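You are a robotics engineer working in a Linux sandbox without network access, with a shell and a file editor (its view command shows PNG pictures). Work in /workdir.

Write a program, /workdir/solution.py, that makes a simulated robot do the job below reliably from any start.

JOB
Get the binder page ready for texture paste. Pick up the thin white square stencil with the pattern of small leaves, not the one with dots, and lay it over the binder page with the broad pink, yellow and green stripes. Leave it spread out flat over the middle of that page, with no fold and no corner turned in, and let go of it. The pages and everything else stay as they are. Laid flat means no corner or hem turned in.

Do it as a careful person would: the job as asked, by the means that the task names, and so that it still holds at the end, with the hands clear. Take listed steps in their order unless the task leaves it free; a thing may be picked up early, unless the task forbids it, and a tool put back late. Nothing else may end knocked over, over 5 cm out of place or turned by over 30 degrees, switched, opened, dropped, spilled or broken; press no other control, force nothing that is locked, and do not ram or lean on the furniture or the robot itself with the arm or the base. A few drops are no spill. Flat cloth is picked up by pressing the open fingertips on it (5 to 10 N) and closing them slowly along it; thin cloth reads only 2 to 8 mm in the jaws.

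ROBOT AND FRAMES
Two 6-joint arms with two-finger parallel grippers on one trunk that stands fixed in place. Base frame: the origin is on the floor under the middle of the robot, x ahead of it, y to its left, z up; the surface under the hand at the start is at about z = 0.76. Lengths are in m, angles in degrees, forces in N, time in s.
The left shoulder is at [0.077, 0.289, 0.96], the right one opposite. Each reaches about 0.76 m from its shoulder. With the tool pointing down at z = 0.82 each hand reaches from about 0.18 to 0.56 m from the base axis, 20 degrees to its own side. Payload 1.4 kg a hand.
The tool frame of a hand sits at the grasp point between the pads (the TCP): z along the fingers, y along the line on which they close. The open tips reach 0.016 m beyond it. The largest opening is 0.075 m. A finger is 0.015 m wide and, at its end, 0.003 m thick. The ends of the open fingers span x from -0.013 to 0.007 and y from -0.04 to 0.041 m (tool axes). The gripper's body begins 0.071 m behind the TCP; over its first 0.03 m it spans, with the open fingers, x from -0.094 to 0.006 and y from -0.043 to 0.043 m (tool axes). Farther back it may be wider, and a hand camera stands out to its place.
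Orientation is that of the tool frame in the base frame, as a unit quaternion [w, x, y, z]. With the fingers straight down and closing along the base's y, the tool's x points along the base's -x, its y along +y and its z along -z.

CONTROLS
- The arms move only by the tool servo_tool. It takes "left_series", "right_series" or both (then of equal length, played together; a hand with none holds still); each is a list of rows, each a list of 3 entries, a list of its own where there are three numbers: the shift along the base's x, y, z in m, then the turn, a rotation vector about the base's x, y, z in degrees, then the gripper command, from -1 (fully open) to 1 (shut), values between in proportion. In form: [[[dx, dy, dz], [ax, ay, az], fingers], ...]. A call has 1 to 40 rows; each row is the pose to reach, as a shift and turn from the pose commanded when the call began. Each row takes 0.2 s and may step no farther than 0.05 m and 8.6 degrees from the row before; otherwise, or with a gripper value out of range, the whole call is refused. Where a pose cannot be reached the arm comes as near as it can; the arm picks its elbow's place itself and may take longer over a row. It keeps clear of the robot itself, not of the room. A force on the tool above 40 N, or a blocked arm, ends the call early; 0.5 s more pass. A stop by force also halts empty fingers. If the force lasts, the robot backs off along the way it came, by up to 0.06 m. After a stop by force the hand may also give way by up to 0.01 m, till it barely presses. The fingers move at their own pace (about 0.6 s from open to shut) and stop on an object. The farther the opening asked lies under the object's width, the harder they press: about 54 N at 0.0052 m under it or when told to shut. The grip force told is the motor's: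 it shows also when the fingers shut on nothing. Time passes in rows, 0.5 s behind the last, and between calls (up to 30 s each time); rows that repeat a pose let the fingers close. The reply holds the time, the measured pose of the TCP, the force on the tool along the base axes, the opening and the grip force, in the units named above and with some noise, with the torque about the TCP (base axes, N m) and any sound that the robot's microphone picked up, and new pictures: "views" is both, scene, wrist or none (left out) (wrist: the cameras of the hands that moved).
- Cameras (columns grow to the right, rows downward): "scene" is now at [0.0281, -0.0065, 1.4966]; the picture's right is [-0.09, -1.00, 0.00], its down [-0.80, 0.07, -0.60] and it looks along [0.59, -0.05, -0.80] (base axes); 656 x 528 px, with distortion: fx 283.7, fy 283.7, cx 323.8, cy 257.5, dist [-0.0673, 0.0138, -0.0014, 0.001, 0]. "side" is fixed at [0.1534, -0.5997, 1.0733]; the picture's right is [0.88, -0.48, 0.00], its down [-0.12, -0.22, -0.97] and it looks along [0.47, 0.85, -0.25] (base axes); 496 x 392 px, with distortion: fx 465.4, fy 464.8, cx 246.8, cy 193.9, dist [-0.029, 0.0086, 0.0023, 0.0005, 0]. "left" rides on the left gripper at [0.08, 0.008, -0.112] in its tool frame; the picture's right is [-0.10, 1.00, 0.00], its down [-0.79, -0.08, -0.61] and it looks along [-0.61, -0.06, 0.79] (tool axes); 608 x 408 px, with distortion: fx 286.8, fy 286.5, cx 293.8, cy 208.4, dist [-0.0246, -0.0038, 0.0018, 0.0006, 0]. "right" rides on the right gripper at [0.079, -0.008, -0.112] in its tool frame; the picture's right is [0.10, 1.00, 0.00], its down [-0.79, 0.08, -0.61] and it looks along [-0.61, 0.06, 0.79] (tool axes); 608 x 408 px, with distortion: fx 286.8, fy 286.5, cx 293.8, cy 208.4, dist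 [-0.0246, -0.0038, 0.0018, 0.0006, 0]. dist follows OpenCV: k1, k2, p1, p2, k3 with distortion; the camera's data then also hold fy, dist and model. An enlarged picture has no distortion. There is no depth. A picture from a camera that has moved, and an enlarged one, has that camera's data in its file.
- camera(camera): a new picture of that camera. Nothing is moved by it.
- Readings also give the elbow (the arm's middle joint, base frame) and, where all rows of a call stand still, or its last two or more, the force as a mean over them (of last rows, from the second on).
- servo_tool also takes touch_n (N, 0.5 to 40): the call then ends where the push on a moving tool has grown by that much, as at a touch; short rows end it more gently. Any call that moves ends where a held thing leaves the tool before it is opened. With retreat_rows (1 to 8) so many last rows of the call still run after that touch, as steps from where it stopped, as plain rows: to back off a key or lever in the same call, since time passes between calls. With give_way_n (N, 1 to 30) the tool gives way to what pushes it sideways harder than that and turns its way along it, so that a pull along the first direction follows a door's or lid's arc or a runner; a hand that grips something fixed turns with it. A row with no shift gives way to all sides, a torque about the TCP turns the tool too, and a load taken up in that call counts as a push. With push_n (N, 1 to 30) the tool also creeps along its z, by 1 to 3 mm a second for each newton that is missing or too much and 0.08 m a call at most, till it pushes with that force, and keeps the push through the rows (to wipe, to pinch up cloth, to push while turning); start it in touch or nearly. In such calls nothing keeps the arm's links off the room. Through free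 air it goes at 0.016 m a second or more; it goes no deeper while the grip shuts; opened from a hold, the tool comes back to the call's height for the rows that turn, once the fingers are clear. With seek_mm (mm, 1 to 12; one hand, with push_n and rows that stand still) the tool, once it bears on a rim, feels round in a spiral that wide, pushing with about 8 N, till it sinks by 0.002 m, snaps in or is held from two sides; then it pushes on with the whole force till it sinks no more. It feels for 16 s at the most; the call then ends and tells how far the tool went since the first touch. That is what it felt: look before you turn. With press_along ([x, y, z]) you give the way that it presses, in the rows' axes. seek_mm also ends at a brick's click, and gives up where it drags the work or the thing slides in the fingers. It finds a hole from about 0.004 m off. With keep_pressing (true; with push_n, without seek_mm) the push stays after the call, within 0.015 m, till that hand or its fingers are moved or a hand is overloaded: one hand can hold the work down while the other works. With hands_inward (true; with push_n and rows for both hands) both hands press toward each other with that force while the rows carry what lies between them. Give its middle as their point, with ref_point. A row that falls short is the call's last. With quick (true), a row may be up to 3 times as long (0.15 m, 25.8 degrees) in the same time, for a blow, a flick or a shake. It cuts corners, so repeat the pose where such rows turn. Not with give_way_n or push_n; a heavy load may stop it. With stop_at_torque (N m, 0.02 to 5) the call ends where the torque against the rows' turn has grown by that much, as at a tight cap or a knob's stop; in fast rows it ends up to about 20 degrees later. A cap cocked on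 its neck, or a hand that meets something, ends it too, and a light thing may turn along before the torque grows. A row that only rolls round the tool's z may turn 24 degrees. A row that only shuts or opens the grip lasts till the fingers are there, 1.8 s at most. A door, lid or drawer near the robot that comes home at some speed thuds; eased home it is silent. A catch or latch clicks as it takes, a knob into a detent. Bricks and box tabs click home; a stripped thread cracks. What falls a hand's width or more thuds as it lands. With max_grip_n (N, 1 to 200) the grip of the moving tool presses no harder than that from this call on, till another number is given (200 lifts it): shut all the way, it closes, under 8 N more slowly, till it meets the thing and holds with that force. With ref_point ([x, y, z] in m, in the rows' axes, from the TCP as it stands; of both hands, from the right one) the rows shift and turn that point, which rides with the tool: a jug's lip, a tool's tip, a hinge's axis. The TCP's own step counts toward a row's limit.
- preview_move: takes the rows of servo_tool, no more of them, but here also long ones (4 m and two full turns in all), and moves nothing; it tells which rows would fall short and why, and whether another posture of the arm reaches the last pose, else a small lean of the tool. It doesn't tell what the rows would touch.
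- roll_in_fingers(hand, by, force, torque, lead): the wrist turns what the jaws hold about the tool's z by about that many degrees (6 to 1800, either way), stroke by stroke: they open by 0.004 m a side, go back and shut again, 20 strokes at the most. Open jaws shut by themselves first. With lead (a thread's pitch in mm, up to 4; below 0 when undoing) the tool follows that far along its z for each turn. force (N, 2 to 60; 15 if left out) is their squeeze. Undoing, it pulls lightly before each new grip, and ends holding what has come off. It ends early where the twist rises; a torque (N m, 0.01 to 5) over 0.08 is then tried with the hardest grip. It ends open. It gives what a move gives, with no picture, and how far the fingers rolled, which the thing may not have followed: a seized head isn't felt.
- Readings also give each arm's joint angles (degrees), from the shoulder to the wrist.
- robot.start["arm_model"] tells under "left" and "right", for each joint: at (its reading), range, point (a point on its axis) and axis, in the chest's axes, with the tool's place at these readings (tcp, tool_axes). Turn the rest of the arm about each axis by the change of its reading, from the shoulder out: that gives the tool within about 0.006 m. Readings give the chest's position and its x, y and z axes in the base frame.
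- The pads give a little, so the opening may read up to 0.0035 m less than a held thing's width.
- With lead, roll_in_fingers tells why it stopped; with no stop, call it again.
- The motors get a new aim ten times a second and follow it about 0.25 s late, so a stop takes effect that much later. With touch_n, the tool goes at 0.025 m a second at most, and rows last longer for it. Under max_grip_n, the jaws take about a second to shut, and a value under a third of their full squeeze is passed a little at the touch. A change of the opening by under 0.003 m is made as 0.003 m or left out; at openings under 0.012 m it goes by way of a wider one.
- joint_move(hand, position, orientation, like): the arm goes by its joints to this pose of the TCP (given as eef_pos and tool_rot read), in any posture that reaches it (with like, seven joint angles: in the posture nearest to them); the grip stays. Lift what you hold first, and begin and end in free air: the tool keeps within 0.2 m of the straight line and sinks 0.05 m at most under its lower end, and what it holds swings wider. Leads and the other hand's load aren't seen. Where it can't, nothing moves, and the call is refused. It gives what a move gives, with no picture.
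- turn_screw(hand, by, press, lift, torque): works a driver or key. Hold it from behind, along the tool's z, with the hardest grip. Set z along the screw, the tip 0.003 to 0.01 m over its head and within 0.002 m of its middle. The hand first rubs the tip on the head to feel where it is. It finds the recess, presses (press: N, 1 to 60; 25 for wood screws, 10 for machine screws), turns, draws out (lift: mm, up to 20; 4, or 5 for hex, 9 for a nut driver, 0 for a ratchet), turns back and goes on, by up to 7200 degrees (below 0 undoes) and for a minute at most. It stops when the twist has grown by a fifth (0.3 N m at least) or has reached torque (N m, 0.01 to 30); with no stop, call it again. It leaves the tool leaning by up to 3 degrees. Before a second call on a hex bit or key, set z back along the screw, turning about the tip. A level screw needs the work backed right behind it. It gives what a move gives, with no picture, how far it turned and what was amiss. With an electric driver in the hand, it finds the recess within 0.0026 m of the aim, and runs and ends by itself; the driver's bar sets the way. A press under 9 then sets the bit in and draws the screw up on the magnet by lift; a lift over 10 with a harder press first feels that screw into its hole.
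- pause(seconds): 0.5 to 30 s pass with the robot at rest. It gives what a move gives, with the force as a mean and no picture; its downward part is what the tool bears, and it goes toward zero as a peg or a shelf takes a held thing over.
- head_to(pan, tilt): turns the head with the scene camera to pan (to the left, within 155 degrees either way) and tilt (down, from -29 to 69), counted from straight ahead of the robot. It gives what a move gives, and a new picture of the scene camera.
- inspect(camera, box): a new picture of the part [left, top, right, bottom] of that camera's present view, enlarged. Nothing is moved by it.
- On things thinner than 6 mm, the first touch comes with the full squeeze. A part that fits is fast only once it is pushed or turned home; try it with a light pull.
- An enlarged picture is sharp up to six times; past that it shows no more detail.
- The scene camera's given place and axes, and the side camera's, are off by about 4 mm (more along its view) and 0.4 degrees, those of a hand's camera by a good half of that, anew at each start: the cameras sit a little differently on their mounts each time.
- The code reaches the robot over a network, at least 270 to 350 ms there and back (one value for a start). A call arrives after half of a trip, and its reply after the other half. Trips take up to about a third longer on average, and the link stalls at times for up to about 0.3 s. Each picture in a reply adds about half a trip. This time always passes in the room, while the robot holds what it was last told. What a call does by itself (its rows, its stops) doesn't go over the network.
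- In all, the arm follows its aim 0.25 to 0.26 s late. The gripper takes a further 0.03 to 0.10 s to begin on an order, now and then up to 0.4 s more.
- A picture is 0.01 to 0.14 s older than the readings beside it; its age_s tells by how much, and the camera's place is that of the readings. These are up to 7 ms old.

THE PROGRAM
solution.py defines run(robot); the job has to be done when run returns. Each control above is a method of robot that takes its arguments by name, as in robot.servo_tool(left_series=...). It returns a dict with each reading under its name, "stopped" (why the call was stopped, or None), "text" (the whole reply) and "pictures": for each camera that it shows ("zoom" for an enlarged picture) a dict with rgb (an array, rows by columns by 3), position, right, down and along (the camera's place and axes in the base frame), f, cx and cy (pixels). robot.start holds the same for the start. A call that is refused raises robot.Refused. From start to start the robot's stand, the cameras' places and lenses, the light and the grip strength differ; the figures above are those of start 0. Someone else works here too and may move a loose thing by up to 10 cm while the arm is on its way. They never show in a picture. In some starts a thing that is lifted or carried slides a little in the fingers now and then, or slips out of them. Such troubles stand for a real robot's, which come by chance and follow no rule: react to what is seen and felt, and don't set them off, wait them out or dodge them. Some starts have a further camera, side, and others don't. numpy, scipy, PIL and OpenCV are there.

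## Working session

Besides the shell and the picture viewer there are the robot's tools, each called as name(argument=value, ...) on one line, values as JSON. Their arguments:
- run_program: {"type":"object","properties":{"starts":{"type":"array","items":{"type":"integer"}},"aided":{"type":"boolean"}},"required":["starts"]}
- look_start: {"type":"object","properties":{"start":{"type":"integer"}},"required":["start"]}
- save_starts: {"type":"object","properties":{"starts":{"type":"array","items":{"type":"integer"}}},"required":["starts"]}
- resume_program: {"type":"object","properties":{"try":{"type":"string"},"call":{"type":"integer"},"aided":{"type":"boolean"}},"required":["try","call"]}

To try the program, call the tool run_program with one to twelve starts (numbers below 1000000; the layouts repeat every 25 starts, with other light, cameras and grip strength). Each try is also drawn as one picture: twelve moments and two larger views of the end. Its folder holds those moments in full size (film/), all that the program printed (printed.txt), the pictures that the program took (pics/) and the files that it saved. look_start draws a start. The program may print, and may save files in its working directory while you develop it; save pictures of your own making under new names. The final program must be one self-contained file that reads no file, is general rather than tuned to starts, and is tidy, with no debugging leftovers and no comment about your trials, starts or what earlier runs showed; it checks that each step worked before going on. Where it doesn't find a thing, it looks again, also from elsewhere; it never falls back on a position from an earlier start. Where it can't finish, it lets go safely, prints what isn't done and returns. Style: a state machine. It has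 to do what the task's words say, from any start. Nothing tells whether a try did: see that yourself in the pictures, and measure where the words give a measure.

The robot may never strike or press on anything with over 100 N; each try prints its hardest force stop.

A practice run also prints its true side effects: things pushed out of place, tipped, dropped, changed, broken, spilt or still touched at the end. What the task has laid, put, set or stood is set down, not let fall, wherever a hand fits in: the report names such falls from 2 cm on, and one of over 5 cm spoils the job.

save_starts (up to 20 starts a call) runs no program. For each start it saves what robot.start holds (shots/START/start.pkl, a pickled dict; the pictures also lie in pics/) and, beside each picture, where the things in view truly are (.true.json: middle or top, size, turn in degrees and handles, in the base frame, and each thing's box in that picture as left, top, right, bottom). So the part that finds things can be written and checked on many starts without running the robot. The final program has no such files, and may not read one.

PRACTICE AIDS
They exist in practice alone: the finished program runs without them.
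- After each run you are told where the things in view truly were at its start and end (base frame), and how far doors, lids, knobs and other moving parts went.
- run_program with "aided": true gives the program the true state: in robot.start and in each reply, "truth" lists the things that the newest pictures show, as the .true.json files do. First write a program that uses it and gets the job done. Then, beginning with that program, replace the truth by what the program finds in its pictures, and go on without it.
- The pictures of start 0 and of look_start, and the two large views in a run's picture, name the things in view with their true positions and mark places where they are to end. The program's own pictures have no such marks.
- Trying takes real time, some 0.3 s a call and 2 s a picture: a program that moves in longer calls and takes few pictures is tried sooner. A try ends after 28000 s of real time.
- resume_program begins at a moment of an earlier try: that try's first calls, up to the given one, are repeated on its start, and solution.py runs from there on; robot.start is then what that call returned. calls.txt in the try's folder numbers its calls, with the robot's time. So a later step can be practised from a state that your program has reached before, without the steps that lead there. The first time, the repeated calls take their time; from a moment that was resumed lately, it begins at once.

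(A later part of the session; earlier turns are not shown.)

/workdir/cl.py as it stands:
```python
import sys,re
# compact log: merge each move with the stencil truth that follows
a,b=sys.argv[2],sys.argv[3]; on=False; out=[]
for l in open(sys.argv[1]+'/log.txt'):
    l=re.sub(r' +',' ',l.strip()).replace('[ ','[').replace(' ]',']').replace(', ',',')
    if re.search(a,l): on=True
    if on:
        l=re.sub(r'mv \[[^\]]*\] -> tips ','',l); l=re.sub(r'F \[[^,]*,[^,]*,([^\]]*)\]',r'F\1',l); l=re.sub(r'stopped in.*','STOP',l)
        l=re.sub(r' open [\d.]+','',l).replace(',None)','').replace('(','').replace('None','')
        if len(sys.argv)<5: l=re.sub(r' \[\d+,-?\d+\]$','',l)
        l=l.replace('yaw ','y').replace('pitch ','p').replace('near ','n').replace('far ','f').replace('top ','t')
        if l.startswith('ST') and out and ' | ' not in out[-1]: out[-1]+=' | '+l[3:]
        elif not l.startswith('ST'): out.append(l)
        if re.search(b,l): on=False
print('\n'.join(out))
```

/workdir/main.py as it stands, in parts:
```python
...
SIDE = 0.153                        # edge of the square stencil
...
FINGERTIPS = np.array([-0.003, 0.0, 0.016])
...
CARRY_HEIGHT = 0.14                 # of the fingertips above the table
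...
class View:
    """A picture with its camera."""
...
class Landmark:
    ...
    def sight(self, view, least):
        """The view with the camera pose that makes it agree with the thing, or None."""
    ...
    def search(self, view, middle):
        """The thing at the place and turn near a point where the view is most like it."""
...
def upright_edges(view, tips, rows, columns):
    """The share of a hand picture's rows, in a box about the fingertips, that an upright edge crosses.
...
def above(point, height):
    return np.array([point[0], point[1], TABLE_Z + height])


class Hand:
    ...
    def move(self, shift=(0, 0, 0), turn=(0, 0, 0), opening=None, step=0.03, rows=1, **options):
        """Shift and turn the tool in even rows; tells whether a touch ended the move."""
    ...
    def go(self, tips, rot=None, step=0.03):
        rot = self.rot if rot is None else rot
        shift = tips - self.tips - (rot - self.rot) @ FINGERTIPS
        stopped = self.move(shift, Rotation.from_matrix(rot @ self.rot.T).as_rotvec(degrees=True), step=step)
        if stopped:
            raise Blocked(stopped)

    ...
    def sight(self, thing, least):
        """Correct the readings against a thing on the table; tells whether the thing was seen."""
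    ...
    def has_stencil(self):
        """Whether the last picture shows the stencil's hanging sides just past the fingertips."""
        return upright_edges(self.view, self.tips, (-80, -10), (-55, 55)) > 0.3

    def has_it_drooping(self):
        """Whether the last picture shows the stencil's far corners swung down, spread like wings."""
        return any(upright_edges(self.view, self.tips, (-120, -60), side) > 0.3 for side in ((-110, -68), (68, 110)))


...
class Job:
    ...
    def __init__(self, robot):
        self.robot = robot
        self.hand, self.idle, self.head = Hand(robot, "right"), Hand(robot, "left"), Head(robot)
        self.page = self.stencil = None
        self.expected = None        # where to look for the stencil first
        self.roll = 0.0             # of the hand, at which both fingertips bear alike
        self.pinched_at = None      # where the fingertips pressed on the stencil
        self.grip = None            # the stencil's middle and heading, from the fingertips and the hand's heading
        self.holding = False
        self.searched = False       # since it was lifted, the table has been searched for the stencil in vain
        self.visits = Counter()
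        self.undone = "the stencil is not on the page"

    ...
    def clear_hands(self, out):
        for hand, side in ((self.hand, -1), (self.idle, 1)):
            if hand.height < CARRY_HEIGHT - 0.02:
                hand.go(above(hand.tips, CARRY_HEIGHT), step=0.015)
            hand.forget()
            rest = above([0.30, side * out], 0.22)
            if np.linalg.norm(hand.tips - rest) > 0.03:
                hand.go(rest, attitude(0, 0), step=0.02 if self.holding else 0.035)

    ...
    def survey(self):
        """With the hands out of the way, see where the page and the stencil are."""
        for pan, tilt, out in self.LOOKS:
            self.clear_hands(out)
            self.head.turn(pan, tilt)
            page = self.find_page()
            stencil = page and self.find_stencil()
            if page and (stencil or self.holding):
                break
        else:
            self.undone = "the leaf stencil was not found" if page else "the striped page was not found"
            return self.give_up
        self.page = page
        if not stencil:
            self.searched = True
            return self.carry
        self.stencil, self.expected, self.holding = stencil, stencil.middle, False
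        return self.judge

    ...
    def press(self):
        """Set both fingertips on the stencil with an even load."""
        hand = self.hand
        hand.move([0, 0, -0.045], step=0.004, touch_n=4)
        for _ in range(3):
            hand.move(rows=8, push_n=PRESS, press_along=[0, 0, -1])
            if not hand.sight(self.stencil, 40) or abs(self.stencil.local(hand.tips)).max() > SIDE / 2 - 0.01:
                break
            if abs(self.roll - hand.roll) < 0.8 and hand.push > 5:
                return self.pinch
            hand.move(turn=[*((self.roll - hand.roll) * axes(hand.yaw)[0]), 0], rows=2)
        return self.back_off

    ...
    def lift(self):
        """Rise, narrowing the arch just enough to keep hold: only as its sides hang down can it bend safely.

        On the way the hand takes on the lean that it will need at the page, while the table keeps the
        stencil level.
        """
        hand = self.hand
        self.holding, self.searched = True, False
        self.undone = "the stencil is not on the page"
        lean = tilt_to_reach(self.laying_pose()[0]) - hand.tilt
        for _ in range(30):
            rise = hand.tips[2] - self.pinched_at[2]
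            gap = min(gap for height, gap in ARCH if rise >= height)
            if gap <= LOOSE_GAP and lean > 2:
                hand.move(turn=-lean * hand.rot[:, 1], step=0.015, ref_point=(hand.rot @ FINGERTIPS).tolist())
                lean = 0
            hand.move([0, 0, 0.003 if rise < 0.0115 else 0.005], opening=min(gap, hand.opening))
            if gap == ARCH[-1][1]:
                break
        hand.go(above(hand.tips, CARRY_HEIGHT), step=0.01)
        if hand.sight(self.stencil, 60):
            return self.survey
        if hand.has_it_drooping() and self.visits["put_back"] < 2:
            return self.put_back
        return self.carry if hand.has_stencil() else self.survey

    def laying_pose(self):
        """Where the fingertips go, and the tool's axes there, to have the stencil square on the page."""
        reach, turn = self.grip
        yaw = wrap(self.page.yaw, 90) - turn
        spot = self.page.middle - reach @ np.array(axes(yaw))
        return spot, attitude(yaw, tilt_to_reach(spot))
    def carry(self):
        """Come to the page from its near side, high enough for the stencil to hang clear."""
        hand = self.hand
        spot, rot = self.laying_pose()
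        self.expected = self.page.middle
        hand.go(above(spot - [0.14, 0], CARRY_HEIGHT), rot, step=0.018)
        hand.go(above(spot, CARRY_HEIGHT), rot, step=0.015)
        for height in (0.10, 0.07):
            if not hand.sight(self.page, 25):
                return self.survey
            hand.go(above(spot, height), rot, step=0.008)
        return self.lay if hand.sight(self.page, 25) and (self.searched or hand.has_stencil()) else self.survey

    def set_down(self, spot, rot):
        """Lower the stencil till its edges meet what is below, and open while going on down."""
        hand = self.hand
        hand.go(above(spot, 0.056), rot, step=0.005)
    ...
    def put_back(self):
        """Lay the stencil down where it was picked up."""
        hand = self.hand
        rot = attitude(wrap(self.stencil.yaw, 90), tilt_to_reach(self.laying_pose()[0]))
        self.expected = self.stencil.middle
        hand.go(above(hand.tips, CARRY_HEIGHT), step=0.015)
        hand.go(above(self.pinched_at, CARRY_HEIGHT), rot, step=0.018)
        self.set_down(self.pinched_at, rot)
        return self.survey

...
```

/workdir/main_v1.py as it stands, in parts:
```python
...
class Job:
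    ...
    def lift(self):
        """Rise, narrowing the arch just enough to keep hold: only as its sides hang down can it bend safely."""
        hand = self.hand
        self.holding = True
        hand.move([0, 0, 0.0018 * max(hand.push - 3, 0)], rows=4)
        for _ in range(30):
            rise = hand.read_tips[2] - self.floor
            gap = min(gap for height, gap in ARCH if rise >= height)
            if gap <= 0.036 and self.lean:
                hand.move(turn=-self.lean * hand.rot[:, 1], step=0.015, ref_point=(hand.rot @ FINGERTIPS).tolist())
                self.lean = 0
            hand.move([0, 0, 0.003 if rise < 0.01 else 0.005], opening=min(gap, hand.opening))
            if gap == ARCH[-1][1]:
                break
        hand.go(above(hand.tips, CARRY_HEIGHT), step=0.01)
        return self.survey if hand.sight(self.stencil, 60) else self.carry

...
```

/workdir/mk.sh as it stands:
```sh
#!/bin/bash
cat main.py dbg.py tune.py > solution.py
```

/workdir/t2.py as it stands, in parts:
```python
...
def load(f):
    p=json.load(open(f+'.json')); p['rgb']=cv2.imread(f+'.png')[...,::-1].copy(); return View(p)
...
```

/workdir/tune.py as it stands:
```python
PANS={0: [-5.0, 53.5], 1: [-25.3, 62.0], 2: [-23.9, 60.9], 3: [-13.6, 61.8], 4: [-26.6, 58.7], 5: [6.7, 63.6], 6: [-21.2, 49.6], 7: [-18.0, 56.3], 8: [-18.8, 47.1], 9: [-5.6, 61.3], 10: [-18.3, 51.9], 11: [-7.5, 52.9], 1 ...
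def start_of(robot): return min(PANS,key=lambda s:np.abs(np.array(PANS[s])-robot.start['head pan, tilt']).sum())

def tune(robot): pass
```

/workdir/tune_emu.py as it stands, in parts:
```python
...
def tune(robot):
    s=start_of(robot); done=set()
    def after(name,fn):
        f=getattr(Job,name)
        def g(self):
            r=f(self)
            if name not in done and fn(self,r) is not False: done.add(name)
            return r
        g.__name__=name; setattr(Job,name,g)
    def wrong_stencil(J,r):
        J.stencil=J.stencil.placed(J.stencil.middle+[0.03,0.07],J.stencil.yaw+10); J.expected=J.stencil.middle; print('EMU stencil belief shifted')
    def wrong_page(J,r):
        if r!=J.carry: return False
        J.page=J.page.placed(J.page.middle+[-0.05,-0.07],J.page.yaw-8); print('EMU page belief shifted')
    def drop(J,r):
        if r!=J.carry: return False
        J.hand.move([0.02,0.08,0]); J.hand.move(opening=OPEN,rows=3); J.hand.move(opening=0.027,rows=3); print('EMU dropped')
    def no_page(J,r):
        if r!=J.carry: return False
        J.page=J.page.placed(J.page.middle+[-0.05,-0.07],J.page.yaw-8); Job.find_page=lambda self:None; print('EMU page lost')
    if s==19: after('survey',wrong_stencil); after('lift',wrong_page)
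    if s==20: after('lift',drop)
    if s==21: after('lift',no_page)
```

```bash
cd /workdir && python3 cl.py runs/020_start28 '^## approach' '^## (back_off|pinch)' | sed 's/ | .*//' | cut -c1-90 | awk '/## approach/{n++} n>=3' | head -70
```

```text
## approach
89 [299.5 -433.8 227.1] [-0.2 1.1 0.3] F-1.9 w 74.7 0.1
90 [355.6 -151.8 85.5] [1.6 -1. 0.2] F-0.8 w 74.7 0.0
91 sight True [360.2 -158.8 86.7] [-1. -2. 0.1] off [4.5 -7.1 1.2]
92 [355.2 -145.9 51.8] [1.4 0.9 -0.1] F1.7 w 74.7 0.2
93 sight True [355.4 -146.8 51.] [1.4 0.9 -0.2] off [4.8 -8. 0.4]
94 [351.2 -148.2 28.9] [1.4 0.1 -0.3] F1.3 w 74.7 0.0
95 sight True [351.6 -148.5 29.] [1.4 0.2 -0.5] off [5.2 -8.3 0.4]
96 [350.9 -147.2 16.8] [1.6 -0.5 -0.5] F1.8 w 74.7 0.1
97 sight True [351. -147.6 16.9] [1.5 -0.6 -0.7] off [5.3 -8.6 0.6]
## press
98 [352.5 -147.5 1.7] [1.5 -0.1 -0.4] F0.1 w 74.7 0.1 STOP
99 [352.4 -147.5 0.1] [1.5 0. -0.5] F10.7 w 74.7 0.1
100 sight True [353.4 -146.8 -0.1] [1.6 0.2 1.4] off [6.2 -8. 0.4]
101 [353.4 -146.3 -0.2] [1.8 -0.1 1.] F10.7 w 74.7 0.0
102 [353.3 -146.2 -0.4] [1.8 -0.3 1.] F12.9 w 74.7 0.1
103 sight True [353.3 -146.8 -0.2] [1.7 -0.3 1.1] off [6.3 -8.6 0.6]
104 [353.8 -143.5 -0.3] [1.8 -0.4 1.] F11.6 w 74.7 0.1
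105 [353.8 -143.3 -0.3] [1.7 -0.3 1.] F12.1 w 74.7 0.1
106 sight True [353.5 -146.5 -0.5] [1.5 0. 0.8] off [6. -11.7 0.4]
107 [353.8 -145.5 -0.3] [1.7 -0.2 0.7] F11.9 w 74.7 0.1
## back_off
## approach
115 [302.1 -441.7 225.3] [-0.1 0.8 -0.8] F-2.1 w 74.7 0.1
116 [348.7 -144.9 86.6] [2.3 -0.1 0.5] F0.1 w 74.7 0.0
117 sight True [353.1 -152.2 87.4] [-0.3 -1.3 0.2] off [4.4 -7.3 0.8]
118 [351.5 -144.1 54.2] [2.1 0.8 0.7] F1.9 w 74.7 0.0
119 sight True [351.5 -145.2 53.9] [2. 0.9 0.7] off [4.4 -8.3 0.5]
120 [346.5 -145.2 29.] [2.7 0.1 -0.1] F2.4 w 74.7 0.0
121 sight True [347. -144.8 28.4] [2.7 0.2 -0.2] off [4.9 -7.9 -0.]
122 [347.4 -145. 17.3] [2.6 0. -0.2] F3.1 w 74.7 0.0
123 sight True [347.7 -144.9 17.6] [2.6 -0. -0.3] off [5.1 -7.8 0.3]
## press
124 [345.3 -146.2 1.3] [2.6 -0.1 -0.2] F0.1 w 74.7 0.0 STOP
125 [346.1 -145.9 -0.] [2.6 0.2 -0.3] F10.2 w 74.7 0.1
126 sight True [345.7 -145.8 -0.4] [2.8 0.6 1.2] off [4.7 -7.7 -0.1]
127 [345.3 -145.1 -0.6] [2.8 0.2 0.8] F9.5 w 74.7 0.1
128 [345.3 -145.1 -0.8] [2.8 0.2 0.8] F12.8 w 74.7 0.1
129 sight True [345.3 -146.1 0.] [2.8 0. 1.1] off [4.7 -8.8 0.7]
130 [345.5 -145.2 0.2] [2.9 -0.4 0.9] F12.4 w 74.7 0.1
131 [345.7 -144.8 0.1] [2.9 -0.3 1.] F13.3 w 74.7 0.2
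132 sight True [345.6 -145.6 -0.2] [2.7 0. 1.] off [4.5 -9.6 0.4]
133 [346.3 -143.9 -0.3] [3. -0.1 0.8] F12.0 w 74.7 0.0
## back_off
## approach
141 [300.9 -440.8 222.9] [-0.1 1.1 -0.9] F-0.7 w 74.7 0.0
142 [340.7 -146.6 89.6] [3.3 -0.1 0.7] F-0.8 w 74.7 0.1
143 sight True [344.8 -154. 90.4] [0.6 -1.1 0.4] off [4.2 -7.4 0.8]
144 [347.3 -145.2 51.8] [3. 0.5 0.4] F1.8 w 74.7 0.0
145 sight True [347.6 -145.4 51.5] [3. 0.5 0.3] off [4.4 -7.6 0.5]
146 [344.2 -148.8 30.] [3.1 0.1 -0.2] F1.2 w 74.7 0.0
147 sight True [344.5 -147.8 30.1] [3.4 0.2 -0.3] off [4.7 -6.6 0.5]
148 [344. -147.9 16.] [3.6 0.1 -0.1] F-0.4 w 74.7 0.0
149 sight True [343.6 -148.3 16.] [3.6 0. -0.3] off [4.3 -6.9 0.5]
## press
150 [340.4 -148.9 10.8] [3.7 -0.7 -0.5] F0.1 w 74.7 0.0 STOP
151 [344.1 -146.9 0.5] [3.8 0. -0.3] F9.8 w 74.7 0.0
152 sight True [344.2 -148.4 -1.1] [3.5 0.8 1.] off [4.4 -8.4 -1.]
153 [344.2 -147.5 -1.4] [3.6 0.6 0.7] F9.9 w 74.7 0.1
154 [344.2 -147.5 -1.7] [3.6 0.5 0.7] F11.8 w 74.7 0.0
155 sight True [343.9 -147.8 0.1] [3.6 -0.1 0.9] off [4.2 -8.7 0.8]
156 [343.9 -147.7 0.1] [3.6 -0.4 0.7] F11.6 w 74.7 0.1
157 [344. -147.6 0.] [3.6 -0.4 0.7] F12.5 w 74.7 0.0
158 sight True [343.8 -148.1 0.3] [3.5 -0.5 0.8] off [3.9 -9.2 1.]
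## pinch
```

```bash
cd /workdir && cat > t17.py <<'EOF'
import pickle,glob,sys,re,numpy as np,cv2
from main import *
R={}
for d in sorted(glob.glob('runs/01[3678]_*')+glob.glob('runs/02*')):
    L=pickle.load(open(d+'/log.pkl','rb')); txt=open(d+'/log.txt').read().split('\n'); st=None;k=0;p=top=0
    for l in txt:
        if l.startswith('## '): st=l[3:]; k=0
        m=re.search(r'^ +ST.*pitch (-?\d+).*top (\d+)',l)
        if m: p,top=int(m[1]),int(m[2])
        if st=='carry' and 'sight' in l:
            n=int(l.split()[0]); last=[r for _,_,r in L[:n] if 'right_tool_rot' in r][-1]
            w,x,y,z=last['right_tool_rot']; Q=Rotation.from_quat([x,y,z,w]).as_matrix(); tips=np.array(last['right_eef_pos'])+Q@FINGERTIPS
            v=View(L[n-1][2]['pictures']['right'])
            key=(k,'empty' if top<40 else 'droop' if p<-55 else 'part' if p<-15 else 'ok'); k+=1
            R.setdefault(key,[]).append((upright_edges(v,tips,(-80,-10),(-55,55)),max(upright_edges(v,tips,(-120,-60),s) for s in ((-110,-68),(68,110)))))
for k in sorted(R): a=np.array(R[k]); print(k,len(a),'flaps',np.percentile(a[:,0],[0,10,50,100]).round(2),'wings',np.percentile(a[:,1],[0,50,90,100]).round(2))
EOF
python3 t17.py; grep 'held lay' runs/020_*/log.txt | sed 's/.*pitch \(-*[0-9]*\).*/\1/' | tr '\n' ' '
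```

```text
(0, 'droop') 22 flaps [0.11 0.23 0.39 0.66] wings [0.83 1.   1.   1.  ]
(0, 'empty') 1 flaps [0.61 0.61 0.61 0.61] wings [1. 1. 1. 1.]
(0, 'ok') 23 flaps [0.91 1.   1.   1.  ] wings [0.83 1.   1.   1.  ]
(0, 'part') 5 flaps [0.39 0.56 0.86 1.  ] wings [0.33 0.65 0.83 0.9 ]
(1, 'droop') 1 flaps [0.23 0.23 0.23 0.23] wings [0.42 0.42 0.42 0.42]
(1, 'empty') 1 flaps [0.04 0.04 0.04 0.04] wings [1. 1. 1. 1.]
(1, 'ok') 22 flaps [0.87 0.92 1.   1.  ] wings [0.97 1.   1.   1.  ]
(1, 'part') 7 flaps [0.4  0.43 0.74 1.  ] wings [0.47 0.87 1.   1.  ]
(2, 'empty') 1 flaps [0.03 0.03 0.03 0.03] wings [1. 1. 1. 1.]
(2, 'ok') 25 flaps [0.71 0.85 1.   1.  ] wings [0.78 1.   1.   1.  ]
(2, 'part') 3 flaps [0.53 0.57 0.71 0.71] wings [0.73 0.75 0.94 0.98]
0 -2 -0 -11 -0 -0 -1 -1 
```

```bash
cd /workdir && python3 - <<'EOF'
s=open('main.py').read()
def rep(a,b):
    global s
    assert s.count(a)==1,(s.count(a),a); s=s.replace(a,b)
rep('''        self.searched = False       # since it was lifted, the table has been searched for the stencil in vain
''','')
rep('''            self.searched = True
''','')
rep("        self.holding, self.searched = True, False\n","        self.holding = True\n")
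rep('''        if hand.sight(self.stencil, 60):
            return self.survey
        if hand.has_it_drooping() and self.visits["put_back"] < 2:
            return self.put_back
        return self.carry if hand.has_stencil() else self.survey
''','''        if hand.sight(self.stencil, 60):
            self.holding = False
            return self.survey
        if (hand.has_it_drooping() or not hand.has_stencil()) and self.may_put_back():
            return self.put_back
        return self.carry

    def may_put_back(self):
        """Each new grip curls the stencil a little more."""
        return self.visits["put_back"] < 2
''')
rep('''        for height in (0.10, 0.07):
            if not hand.sight(self.page, 25):
                return self.survey
            hand.go(above(spot, height), rot, step=0.008)
        return self.lay if hand.sight(self.page, 25) and (self.searched or hand.has_stencil()) else self.survey
''','''        for height in (0.10, 0.07):
            page_seen = hand.sight(self.page, 25)
            if not hand.has_stencil() and self.may_put_back():
                return self.put_back
            if not page_seen:
                return self.survey
            hand.go(above(spot, height), rot, step=0.008)
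        return self.lay if hand.sight(self.page, 25) else self.survey
''')
rep("(-80, -10), (-55, 55)) > 0.3","(-80, -10), (-55, 55)) > 0.7")
rep('''        """Lay the stencil down where it was picked up."""''','''        """Lay the stencil, if the fingers still have it, down where it was picked up."""''')
rep('''        hand.go(above(hand.tips, CARRY_HEIGHT), step=0.015)
        hand.go(above(self.pinched_at, CARRY_HEIGHT), rot, step=0.018)
''','''        hand.go(above(hand.tips, SIDE + 0.02), step=0.015)
        hand.go(above(self.pinched_at, SIDE + 0.02), rot, step=0.018)
        hand.go(above(self.pinched_at, 0.10), rot, step=0.008)
''')
rep('''        for _ in range(3):
            hand.move(rows=8, push_n''','''        for slack in (0.8, 0.8, 1.5):
            hand.move(rows=8, push_n''')
rep("abs(self.roll - hand.roll) < 0.8 and","abs(self.roll - hand.roll) < slack and")
open('main.py','w').write(s)

t=open('tune_emu.py').read()
t=t[:t.index("    if s==19")]+'''    def loosen(J,r):
        if r!=J.carry: return False
        J.hand.move([0,0,0.02]); J.hand.move(opening=0.034,rows=3); J.hand.move(rows=5); J.hand.move(opening=0.027,rows=3); print('EMU droop')
    if s==22: after('lift',loosen)
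    if s==23: after('lift',drop)
    if s==26: after('lift',wrong_page)
'''
open('tune.py','w').write(t)
EOF
./mk.sh; python3 -c "import solution"
```

```text
(no output)
```

run_program(starts=[22,23,26], aided=true)

```text
start 22: the program ran to its end; ended at 184 s after 110 calls; force stops 0; side effects: none; picture: runs/021_start22/film.png
truly, at the start (base frame, m): leaf stencil middle [0.38, -0.2, 0.76], its own corners [[0.3, -0.127, 0.76], [0.307, -0.28, 0.76], [0.46, -0.273, 0.76], [0.453, -0.12, 0.76]], 100% lying open; spot of the striped binder page top [0.602, -0.034, 0.76], turned -90.0 degrees; jar lid middle [0.535, 0.123, 0.809], turned -78.0 degrees; heart print wing cutout middle [0.45, 0.231, 0.761], its own corners [[0.435, 0.252, 0.76], [0.426, 0.22, 0.761], [0.463, 0.197, 0.765], [0.477, 0.257, 0.76]], 100% lying open; texture paste jar middle [0.535, 0.123, 0.786], turned -78.0 degrees; small lace butterfly middle [0.465, 0.24, 0.762], its own corners [[0.441, 0.26, 0.761], [0.441, 0.22, 0.762], [0.486, 0.211, 0.763], [0.491, 0.264, 0.761]], 100% lying open; seven-leaf sprig cutout middle [0.459, 0.258, 0.762], its own corners [[0.432, 0.276, 0.763], [0.441, 0.249, 0.762], [0.477, 0.241, 0.762], [0.486, 0.263, 0.762]], 100% lying open; long rose cutout middle [0.484, 0.248, 0.761], its own corners [[0.443, 0.276, 0.761], [0.471, 0.231, 0.761], [0.53, 0.226, 0.761], [0.466, 0.281, 0.761]], 100% lying open; thin-veined lace butterfly middle [0.493, 0.252, 0.762], its own corners [[0.473, 0.272, 0.763], [0.473, 0.236, 0.763], [0.513, 0.223, 0.762], [0.504, 0.285, 0.762]], 100% lying open; spotted lace butterfly middle [0.496, 0.252, 0.763], its own corners [[0.474, 0.272, 0.763], [0.474, 0.232, 0.763], [0.515, 0.214, 0.763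], [0.515, 0.29, 0.763]], 100% lying open; narrow heart print cutout middle [0.502, 0.25, 0.76], its own corners [[0.478, 0.271, 0.76], [0.491, 0.223, 0.76], [0.504, 0.223, 0.76], [0.54, 0.262, 0.76]], 100% lying open; long-winged lace butterfly middle [0.514, 0.263, 0.761], its own corners [[0.491, 0.28, 0.761], [0.496, 0.24, 0.762], [0.538, 0.24, 0.761], [0.529, 0.293, 0.762]], 100% lying open; word strip middle [0.557, 0.201, 0.762], its own corners [[0.51, 0.224, 0.761], [0.601, 0.171, 0.76], [0.605, 0.178, 0.76], [0.514, 0.231, 0.761]], 100% lying open; tall verse card middle [0.32, -0.4, 0.76], its own corners [[0.263, -0.382, 0.76], [0.288, -0.45, 0.76], [0.377, -0.418, 0.76], [0.352, -0.35, 0.76]], 100% lying open; wide rose spray cutout middle [0.577, 0.193, 0.761], its own corners [[0.554, 0.219, 0.761], [0.558, 0.175, 0.76], [0.593, 0.158, 0.762], [0.598, 0.205, 0.76]], 100% lying open; striped binder page middle [0.602, -0.034, 0.761], its own corners [[0.495, 0.037, 0.761], [0.5, -0.111, 0.762], [0.709, -0.104, 0.761], [0.704, 0.044, 0.761]], 100% lying open
truly, at the end (base frame, m): leaf stencil middle [0.605, -0.036, 0.763], its own corners [[0.524, 0.035, 0.767], [0.534, -0.116, 0.77], [0.686, -0.107, 0.762], [0.676, 0.045, 0.761]], 100% lying open; spot of the striped binder page top [0.602, -0.034, 0.76], turned -90.0 degrees; tall verse card middle [0.32, -0.4, 0.76], its own corners [[0.263, -0.382, 0.76], [0.288, -0.45, 0.76], [0.377, -0.418, 0.76], [0.352, -0.35, 0.76]], 100% lying open; ink blending tool middle [0.47, -0.45, 0.797], turned -90.0 degrees; coral ink pad lid middle [0.462, -0.532, 0.773], turned -97.0 degrees; coral ink pad middle [0.462, -0.532, 0.767], turned -97.0 degrees; kraft card middle [0.5, 0.41, 0.761], its own corners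 [[0.452, 0.451, 0.761], [0.447, 0.376, 0.761], [0.548, 0.368, 0.761], [0.554, 0.444, 0.761]], 100% lying open; teal ink pad lid middle [0.457, -0.631, 0.773], turned -85.0 degrees; paste spatula middle [0.541, -0.372, 0.769], turned 6.0 degrees; seven-leaf sprig cutout middle [0.459, 0.258, 0.762], its own corners [[0.432, 0.276, 0.763], [0.441, 0.249, 0.762], [0.477, 0.241, 0.762], [0.486, 0.263, 0.762]], 100% lying open; teal ink pad middle [0.457, -0.631, 0.767], turned -85.0 degrees; heart print wing cutout middle [0.45, 0.231, 0.761], its own corners [[0.435, 0.252, 0.76], [0.426, 0.22, 0.761], [0.463, 0.197, 0.765], [0.477, 0.257, 0.76]], 100% lying open; small lace butterfly middle [0.465, 0.24, 0.762], its own corners [[0.441, 0.26, 0.761], [0.441, 0.22, 0.762], [0.486, 0.211, 0.763], [0.491, 0.264, 0.761]], 100% lying open; blank binder page middle [0.54, 0.555, 0.76], its own corners [[0.434, 0.627, 0.76], [0.436, 0.479, 0.76], [0.646, 0.483, 0.76], [0.644, 0.631, 0.76]], 100% lying open; long rose cutout middle [0.484, 0.248, 0.761], its own corners [[0.443, 0.276, 0.761], [0.471, 0.231, 0.761], [0.53, 0.226, 0.761], [0.466, 0.281, 0.761]], 100% lying open; thin-veined lace butterfly middle [0.493, 0.252, 0.762], its own corners [[0.473, 0.272, 0.763], [0.473, 0.236, 0.763], [0.513, 0.223, 0.762], [0.504, 0.285, 0.762]], 100% lying open

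start 23: the program ran to its end; ended at 247 s after 160 calls; force stops 0; side effects: none; picture: runs/021_start23/film.png
truly, at the start (base frame, m): leaf stencil middle [0.38, -0.2, 0.76], its own corners [[0.3, -0.127, 0.76], [0.307, -0.28, 0.76], [0.46, -0.273, 0.76], [0.453, -0.12, 0.76]], 100% lying open; spot of the striped binder page top [0.602, -0.034, 0.76], turned -90.0 degrees; jar lid middle [0.535, 0.123, 0.809], turned -78.0 degrees; heart print wing cutout middle [0.45, 0.231, 0.761], its own corners [[0.435, 0.252, 0.76], [0.426, 0.22, 0.761], [0.463, 0.197, 0.765], [0.477, 0.257, 0.76]], 100% lying open; texture paste jar middle [0.535, 0.123, 0.786], turned -78.0 degrees; small lace butterfly middle [0.465, 0.24, 0.762], its own corners [[0.441, 0.26, 0.761], [0.441, 0.22, 0.762], [0.486, 0.211, 0.763], [0.491, 0.264, 0.761]], 100% lying open; seven-leaf sprig cutout middle [0.459, 0.258, 0.762], its own corners [[0.432, 0.276, 0.763], [0.441, 0.249, 0.762], [0.477, 0.241, 0.762], [0.486, 0.263, 0.762]], 100% lying open; long rose cutout middle [0.484, 0.248, 0.761], its own corners [[0.443, 0.276, 0.761], [0.471, 0.231, 0.761], [0.53, 0.226, 0.761], [0.466, 0.281, 0.761]], 100% lying open; thin-veined lace butterfly middle [0.493, 0.252, 0.762], its own corners [[0.473, 0.272, 0.763], [0.473, 0.236, 0.763], [0.513, 0.223, 0.762], [0.504, 0.285, 0.762]], 100% lying open; spotted lace butterfly middle [0.496, 0.252, 0.763], its own corners [[0.474, 0.272, 0.763], [0.474, 0.232, 0.763], [0.515, 0.214, 0.763], [0.515, 0.29, 0.763]], 100% lying open; narrow heart print cutout middle [0.502, 0.25, 0.76], its own corners [[0.478, 0.271, 0.76], [0.491, 0.223, 0.76], [0.504, 0.223, 0.76], [0.54, 0.262, 0.76]], 100% lying open; long-winged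 lace butterfly middle [0.514, 0.263, 0.761], its own corners [[0.491, 0.28, 0.761], [0.496, 0.24, 0.762], [0.538, 0.24, 0.761], [0.529, 0.293, 0.762]], 100% lying open; word strip middle [0.557, 0.201, 0.762], its own corners [[0.51, 0.224, 0.761], [0.601, 0.171, 0.76], [0.605, 0.178, 0.76], [0.514, 0.231, 0.761]], 100% lying open; wide rose spray cutout middle [0.577, 0.193, 0.761], its own corners [[0.554, 0.219, 0.761], [0.558, 0.175, 0.76], [0.593, 0.158, 0.762], [0.598, 0.205, 0.76]], 100% lying open; tall verse card middle [0.32, -0.4, 0.76], its own corners [[0.263, -0.382, 0.76], [0.288, -0.45, 0.76], [0.377, -0.418, 0.76], [0.352, -0.35, 0.76]], 100% lying open; striped binder page middle [0.602, -0.034, 0.761], its own corners [[0.495, 0.037, 0.761], [0.5, -0.111, 0.762], [0.709, -0.104, 0.761], [0.704, 0.044, 0.761]], 100% lying open
truly, at the end (base frame, m): leaf stencil middle [0.601, -0.035, 0.763], its own corners [[0.52, 0.036, 0.767], [0.53, -0.115, 0.766], [0.682, -0.106, 0.762], [0.672, 0.046, 0.761]], 100% lying open; spot of the striped binder page top [0.602, -0.034, 0.76], turned -90.0 degrees; tall verse card middle [0.32, -0.4, 0.76], its own corners [[0.263, -0.382, 0.76], [0.288, -0.45, 0.76], [0.377, -0.418, 0.76], [0.352, -0.35, 0.76]], 100% lying open; ink blending tool middle [0.47, -0.45, 0.797], turned -90.0 degrees; coral ink pad lid middle [0.462, -0.532, 0.773], turned -97.0 degrees; coral ink pad middle [0.462, -0.532, 0.767], turned -97.0 degrees; kraft card middle [0.5, 0.41, 0.761], its own corners [[0.452, 0.451, 0.761], [0.447, 0.376, 0.761], [0.548, 0.368, 0.761], [0.554, 0.444, 0.761]], 100% lying open; teal ink pad lid middle [0.457, -0.631, 0.773], turned -85.0 degrees; paste spatula middle [0.541, -0.372, 0.769], turned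 6.0 degrees; seven-leaf sprig cutout middle [0.459, 0.258, 0.762], its own corners [[0.432, 0.276, 0.763], [0.441, 0.249, 0.762], [0.477, 0.241, 0.762], [0.486, 0.263, 0.762]], 100% lying open; teal ink pad middle [0.457, -0.631, 0.767], turned -85.0 degrees; heart print wing cutout middle [0.45, 0.231, 0.761], its own corners [[0.435, 0.252, 0.76], [0.426, 0.22, 0.761], [0.463, 0.197, 0.765], [0.477, 0.257, 0.76]], 100% lying open; small lace butterfly middle [0.465, 0.24, 0.762], its own corners [[0.441, 0.26, 0.761], [0.441, 0.22, 0.762], [0.486, 0.211, 0.763], [0.491, 0.264, 0.761]], 100% lying open; long rose cutout middle [0.484, 0.248, 0.761], its own corners [[0.443, 0.276, 0.761], [0.471, 0.231, 0.761], [0.53, 0.226, 0.761], [0.466, 0.281, 0.761]], 100% lying open; thin-veined lace butterfly middle [0.493, 0.252, 0.762], its own corners [[0.473, 0.272, 0.763], [0.473, 0.236, 0.763], [0.513, 0.223, 0.762], [0.504, 0.285, 0.762]], 100% lying open; blank binder page middle [0.54, 0.555, 0.76], its own corners [[0.434, 0.627, 0.76], [0.436, 0.479, 0.76], [0.646, 0.483, 0.76], [0.644, 0.631, 0.76]], 100% lying open

start 26: the program ran to its end; ended at 157 s after 105 calls; force stops 0; side effects: none; picture: runs/021_start26/film.png
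truly, at the start (base frame, m): leaf stencil middle [0.38, -0.25, 0.76], its own corners [[0.3, -0.177, 0.76], [0.307, -0.33, 0.76], [0.46, -0.323, 0.76], [0.453, -0.17, 0.76]], 100% lying open; spot of the striped binder page top [0.602, -0.084, 0.76], turned -90.0 degrees; heart print wing cutout middle [0.45, 0.181, 0.761], its own corners [[0.435, 0.202, 0.76], [0.426, 0.17, 0.761], [0.463, 0.147, 0.765], [0.477, 0.207, 0.76]], 100% lying open; jar lid middle [0.535, 0.073, 0.809], turned -78.0 degrees; small lace butterfly middle [0.465, 0.19, 0.762], its own corners [[0.441, 0.21, 0.761], [0.441, 0.17, 0.762], [0.486, 0.161, 0.763], [0.491, 0.214, 0.761]], 100% lying open; seven-leaf sprig cutout middle [0.459, 0.208, 0.762], its own corners [[0.432, 0.226, 0.763], [0.441, 0.199, 0.762], [0.477, 0.191, 0.762], [0.486, 0.213, 0.762]], 100% lying open; texture paste jar middle [0.535, 0.073, 0.786], turned -78.0 degrees; long rose cutout middle [0.484, 0.198, 0.761], its own corners [[0.443, 0.226, 0.761], [0.471, 0.181, 0.761], [0.53, 0.176, 0.761], [0.466, 0.231, 0.761]], 100% lying open; thin-veined lace butterfly middle [0.493, 0.202, 0.762], its own corners [[0.473, 0.222, 0.763], [0.473, 0.186, 0.763], [0.513, 0.173, 0.762], [0.504, 0.235, 0.762]], 100% lying open; spotted lace butterfly middle [0.496, 0.202, 0.763], its own corners [[0.474, 0.222, 0.763], [0.474, 0.182, 0.763], [0.515, 0.164, 0.763], [0.515, 0.24, 0.763]], 100% lying open; narrow heart print cutout middle [0.502, 0.2, 0.76], its own corners [[0.478, 0.221, 0.76], [0.491, 0.173, 0.76], [0.504, 0.173, 0.76], [0.54, 0.212, 0.76]], 100% lying open; long-winged lace butterfly middle [0.514, 0.213, 0.761], its own corners [[0.491, 0.23, 0.761], [0.496, 0.19, 0.762], [0.538, 0.19, 0.761], [0.529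, 0.243, 0.762]], 100% lying open; tall verse card middle [0.32, -0.45, 0.76], its own corners [[0.263, -0.432, 0.76], [0.288, -0.5, 0.76], [0.377, -0.468, 0.76], [0.352, -0.4, 0.76]], 100% lying open; word strip middle [0.557, 0.151, 0.762], its own corners [[0.51, 0.174, 0.761], [0.601, 0.121, 0.76], [0.605, 0.128, 0.76], [0.514, 0.181, 0.761]], 100% lying open; striped binder page middle [0.602, -0.084, 0.761], its own corners [[0.495, -0.013, 0.761], [0.5, -0.161, 0.762], [0.709, -0.154, 0.761], [0.704, -0.006, 0.761]], 100% lying open; rainbow binder page middle [0.605, -0.229, 0.761], its own corners [[0.5, -0.156, 0.761], [0.5, -0.302, 0.761], [0.71, -0.302, 0.761], [0.71, -0.157, 0.761]], 100% lying open
truly, at the end (base frame, m): leaf stencil middle [0.603, -0.085, 0.762], its own corners [[0.524, -0.012, 0.765], [0.531, -0.164, 0.765], [0.683, -0.157, 0.762], [0.676, -0.005, 0.761]], 100% lying open; spot of the striped binder page top [0.602, -0.084, 0.76], turned -90.0 degrees; tall verse card middle [0.32, -0.45, 0.76], its own corners [[0.263, -0.432, 0.76], [0.288, -0.5, 0.76], [0.377, -0.468, 0.76], [0.352, -0.4, 0.76]], 100% lying open; ink blending tool middle [0.47, -0.5, 0.797], turned -90.0 degrees; coral ink pad lid middle [0.462, -0.582, 0.773], turned -97.0 degrees; coral ink pad middle [0.462, -0.582, 0.767], turned -97.0 degrees; paste spatula middle [0.541, -0.422, 0.769], turned 6.0 degrees; kraft card middle [0.5, 0.36, 0.761], its own corners [[0.452, 0.401, 0.761], [0.447, 0.326, 0.761], [0.548, 0.318, 0.761], [0.554, 0.394, 0.761]], 100% lying open; blank binder page middle [0.54, 0.505, 0.76], its own corners [[0.434, 0.577, 0.76], [0.436, 0.429, 0.76], [0.646, 0.433, 0.76], [0.644, 0.581, 0.76]], 100% lying open; teal ink pad lid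 middle [0.457, -0.681, 0.773], turned -85.0 degrees; teal ink pad middle [0.457, -0.681, 0.767], turned -85.0 degrees; seven-leaf sprig cutout middle [0.459, 0.208, 0.762], its own corners [[0.432, 0.226, 0.763], [0.441, 0.199, 0.762], [0.477, 0.191, 0.762], [0.486, 0.213, 0.762]], 100% lying open; small lace butterfly middle [0.465, 0.19, 0.762], its own corners [[0.441, 0.21, 0.761], [0.441, 0.17, 0.762], [0.486, 0.161, 0.763], [0.491, 0.214, 0.761]], 100% lying open; heart print wing cutout middle [0.45, 0.181, 0.761], its own corners [[0.435, 0.202, 0.76], [0.426, 0.17, 0.761], [0.463, 0.147, 0.765], [0.477, 0.207, 0.76]], 100% lying open; long rose cutout middle [0.484, 0.198, 0.761], its own corners [[0.443, 0.226, 0.761], [0.471, 0.181, 0.761], [0.53, 0.176, 0.761], [0.466, 0.231, 0.761]], 100% lying open; spotted lace butterfly middle [0.496, 0.202, 0.763], its own corners [[0.474, 0.222, 0.763], [0.474, 0.182, 0.763], [0.515, 0.164, 0.763], [0.515, 0.24, 0.763]], 100% lying open
truly, parts that move: punch's lever turns from 0 (shut) to 17 (open) degrees: -0 at the start, -0 to -0 on the way, -0 at the end
```

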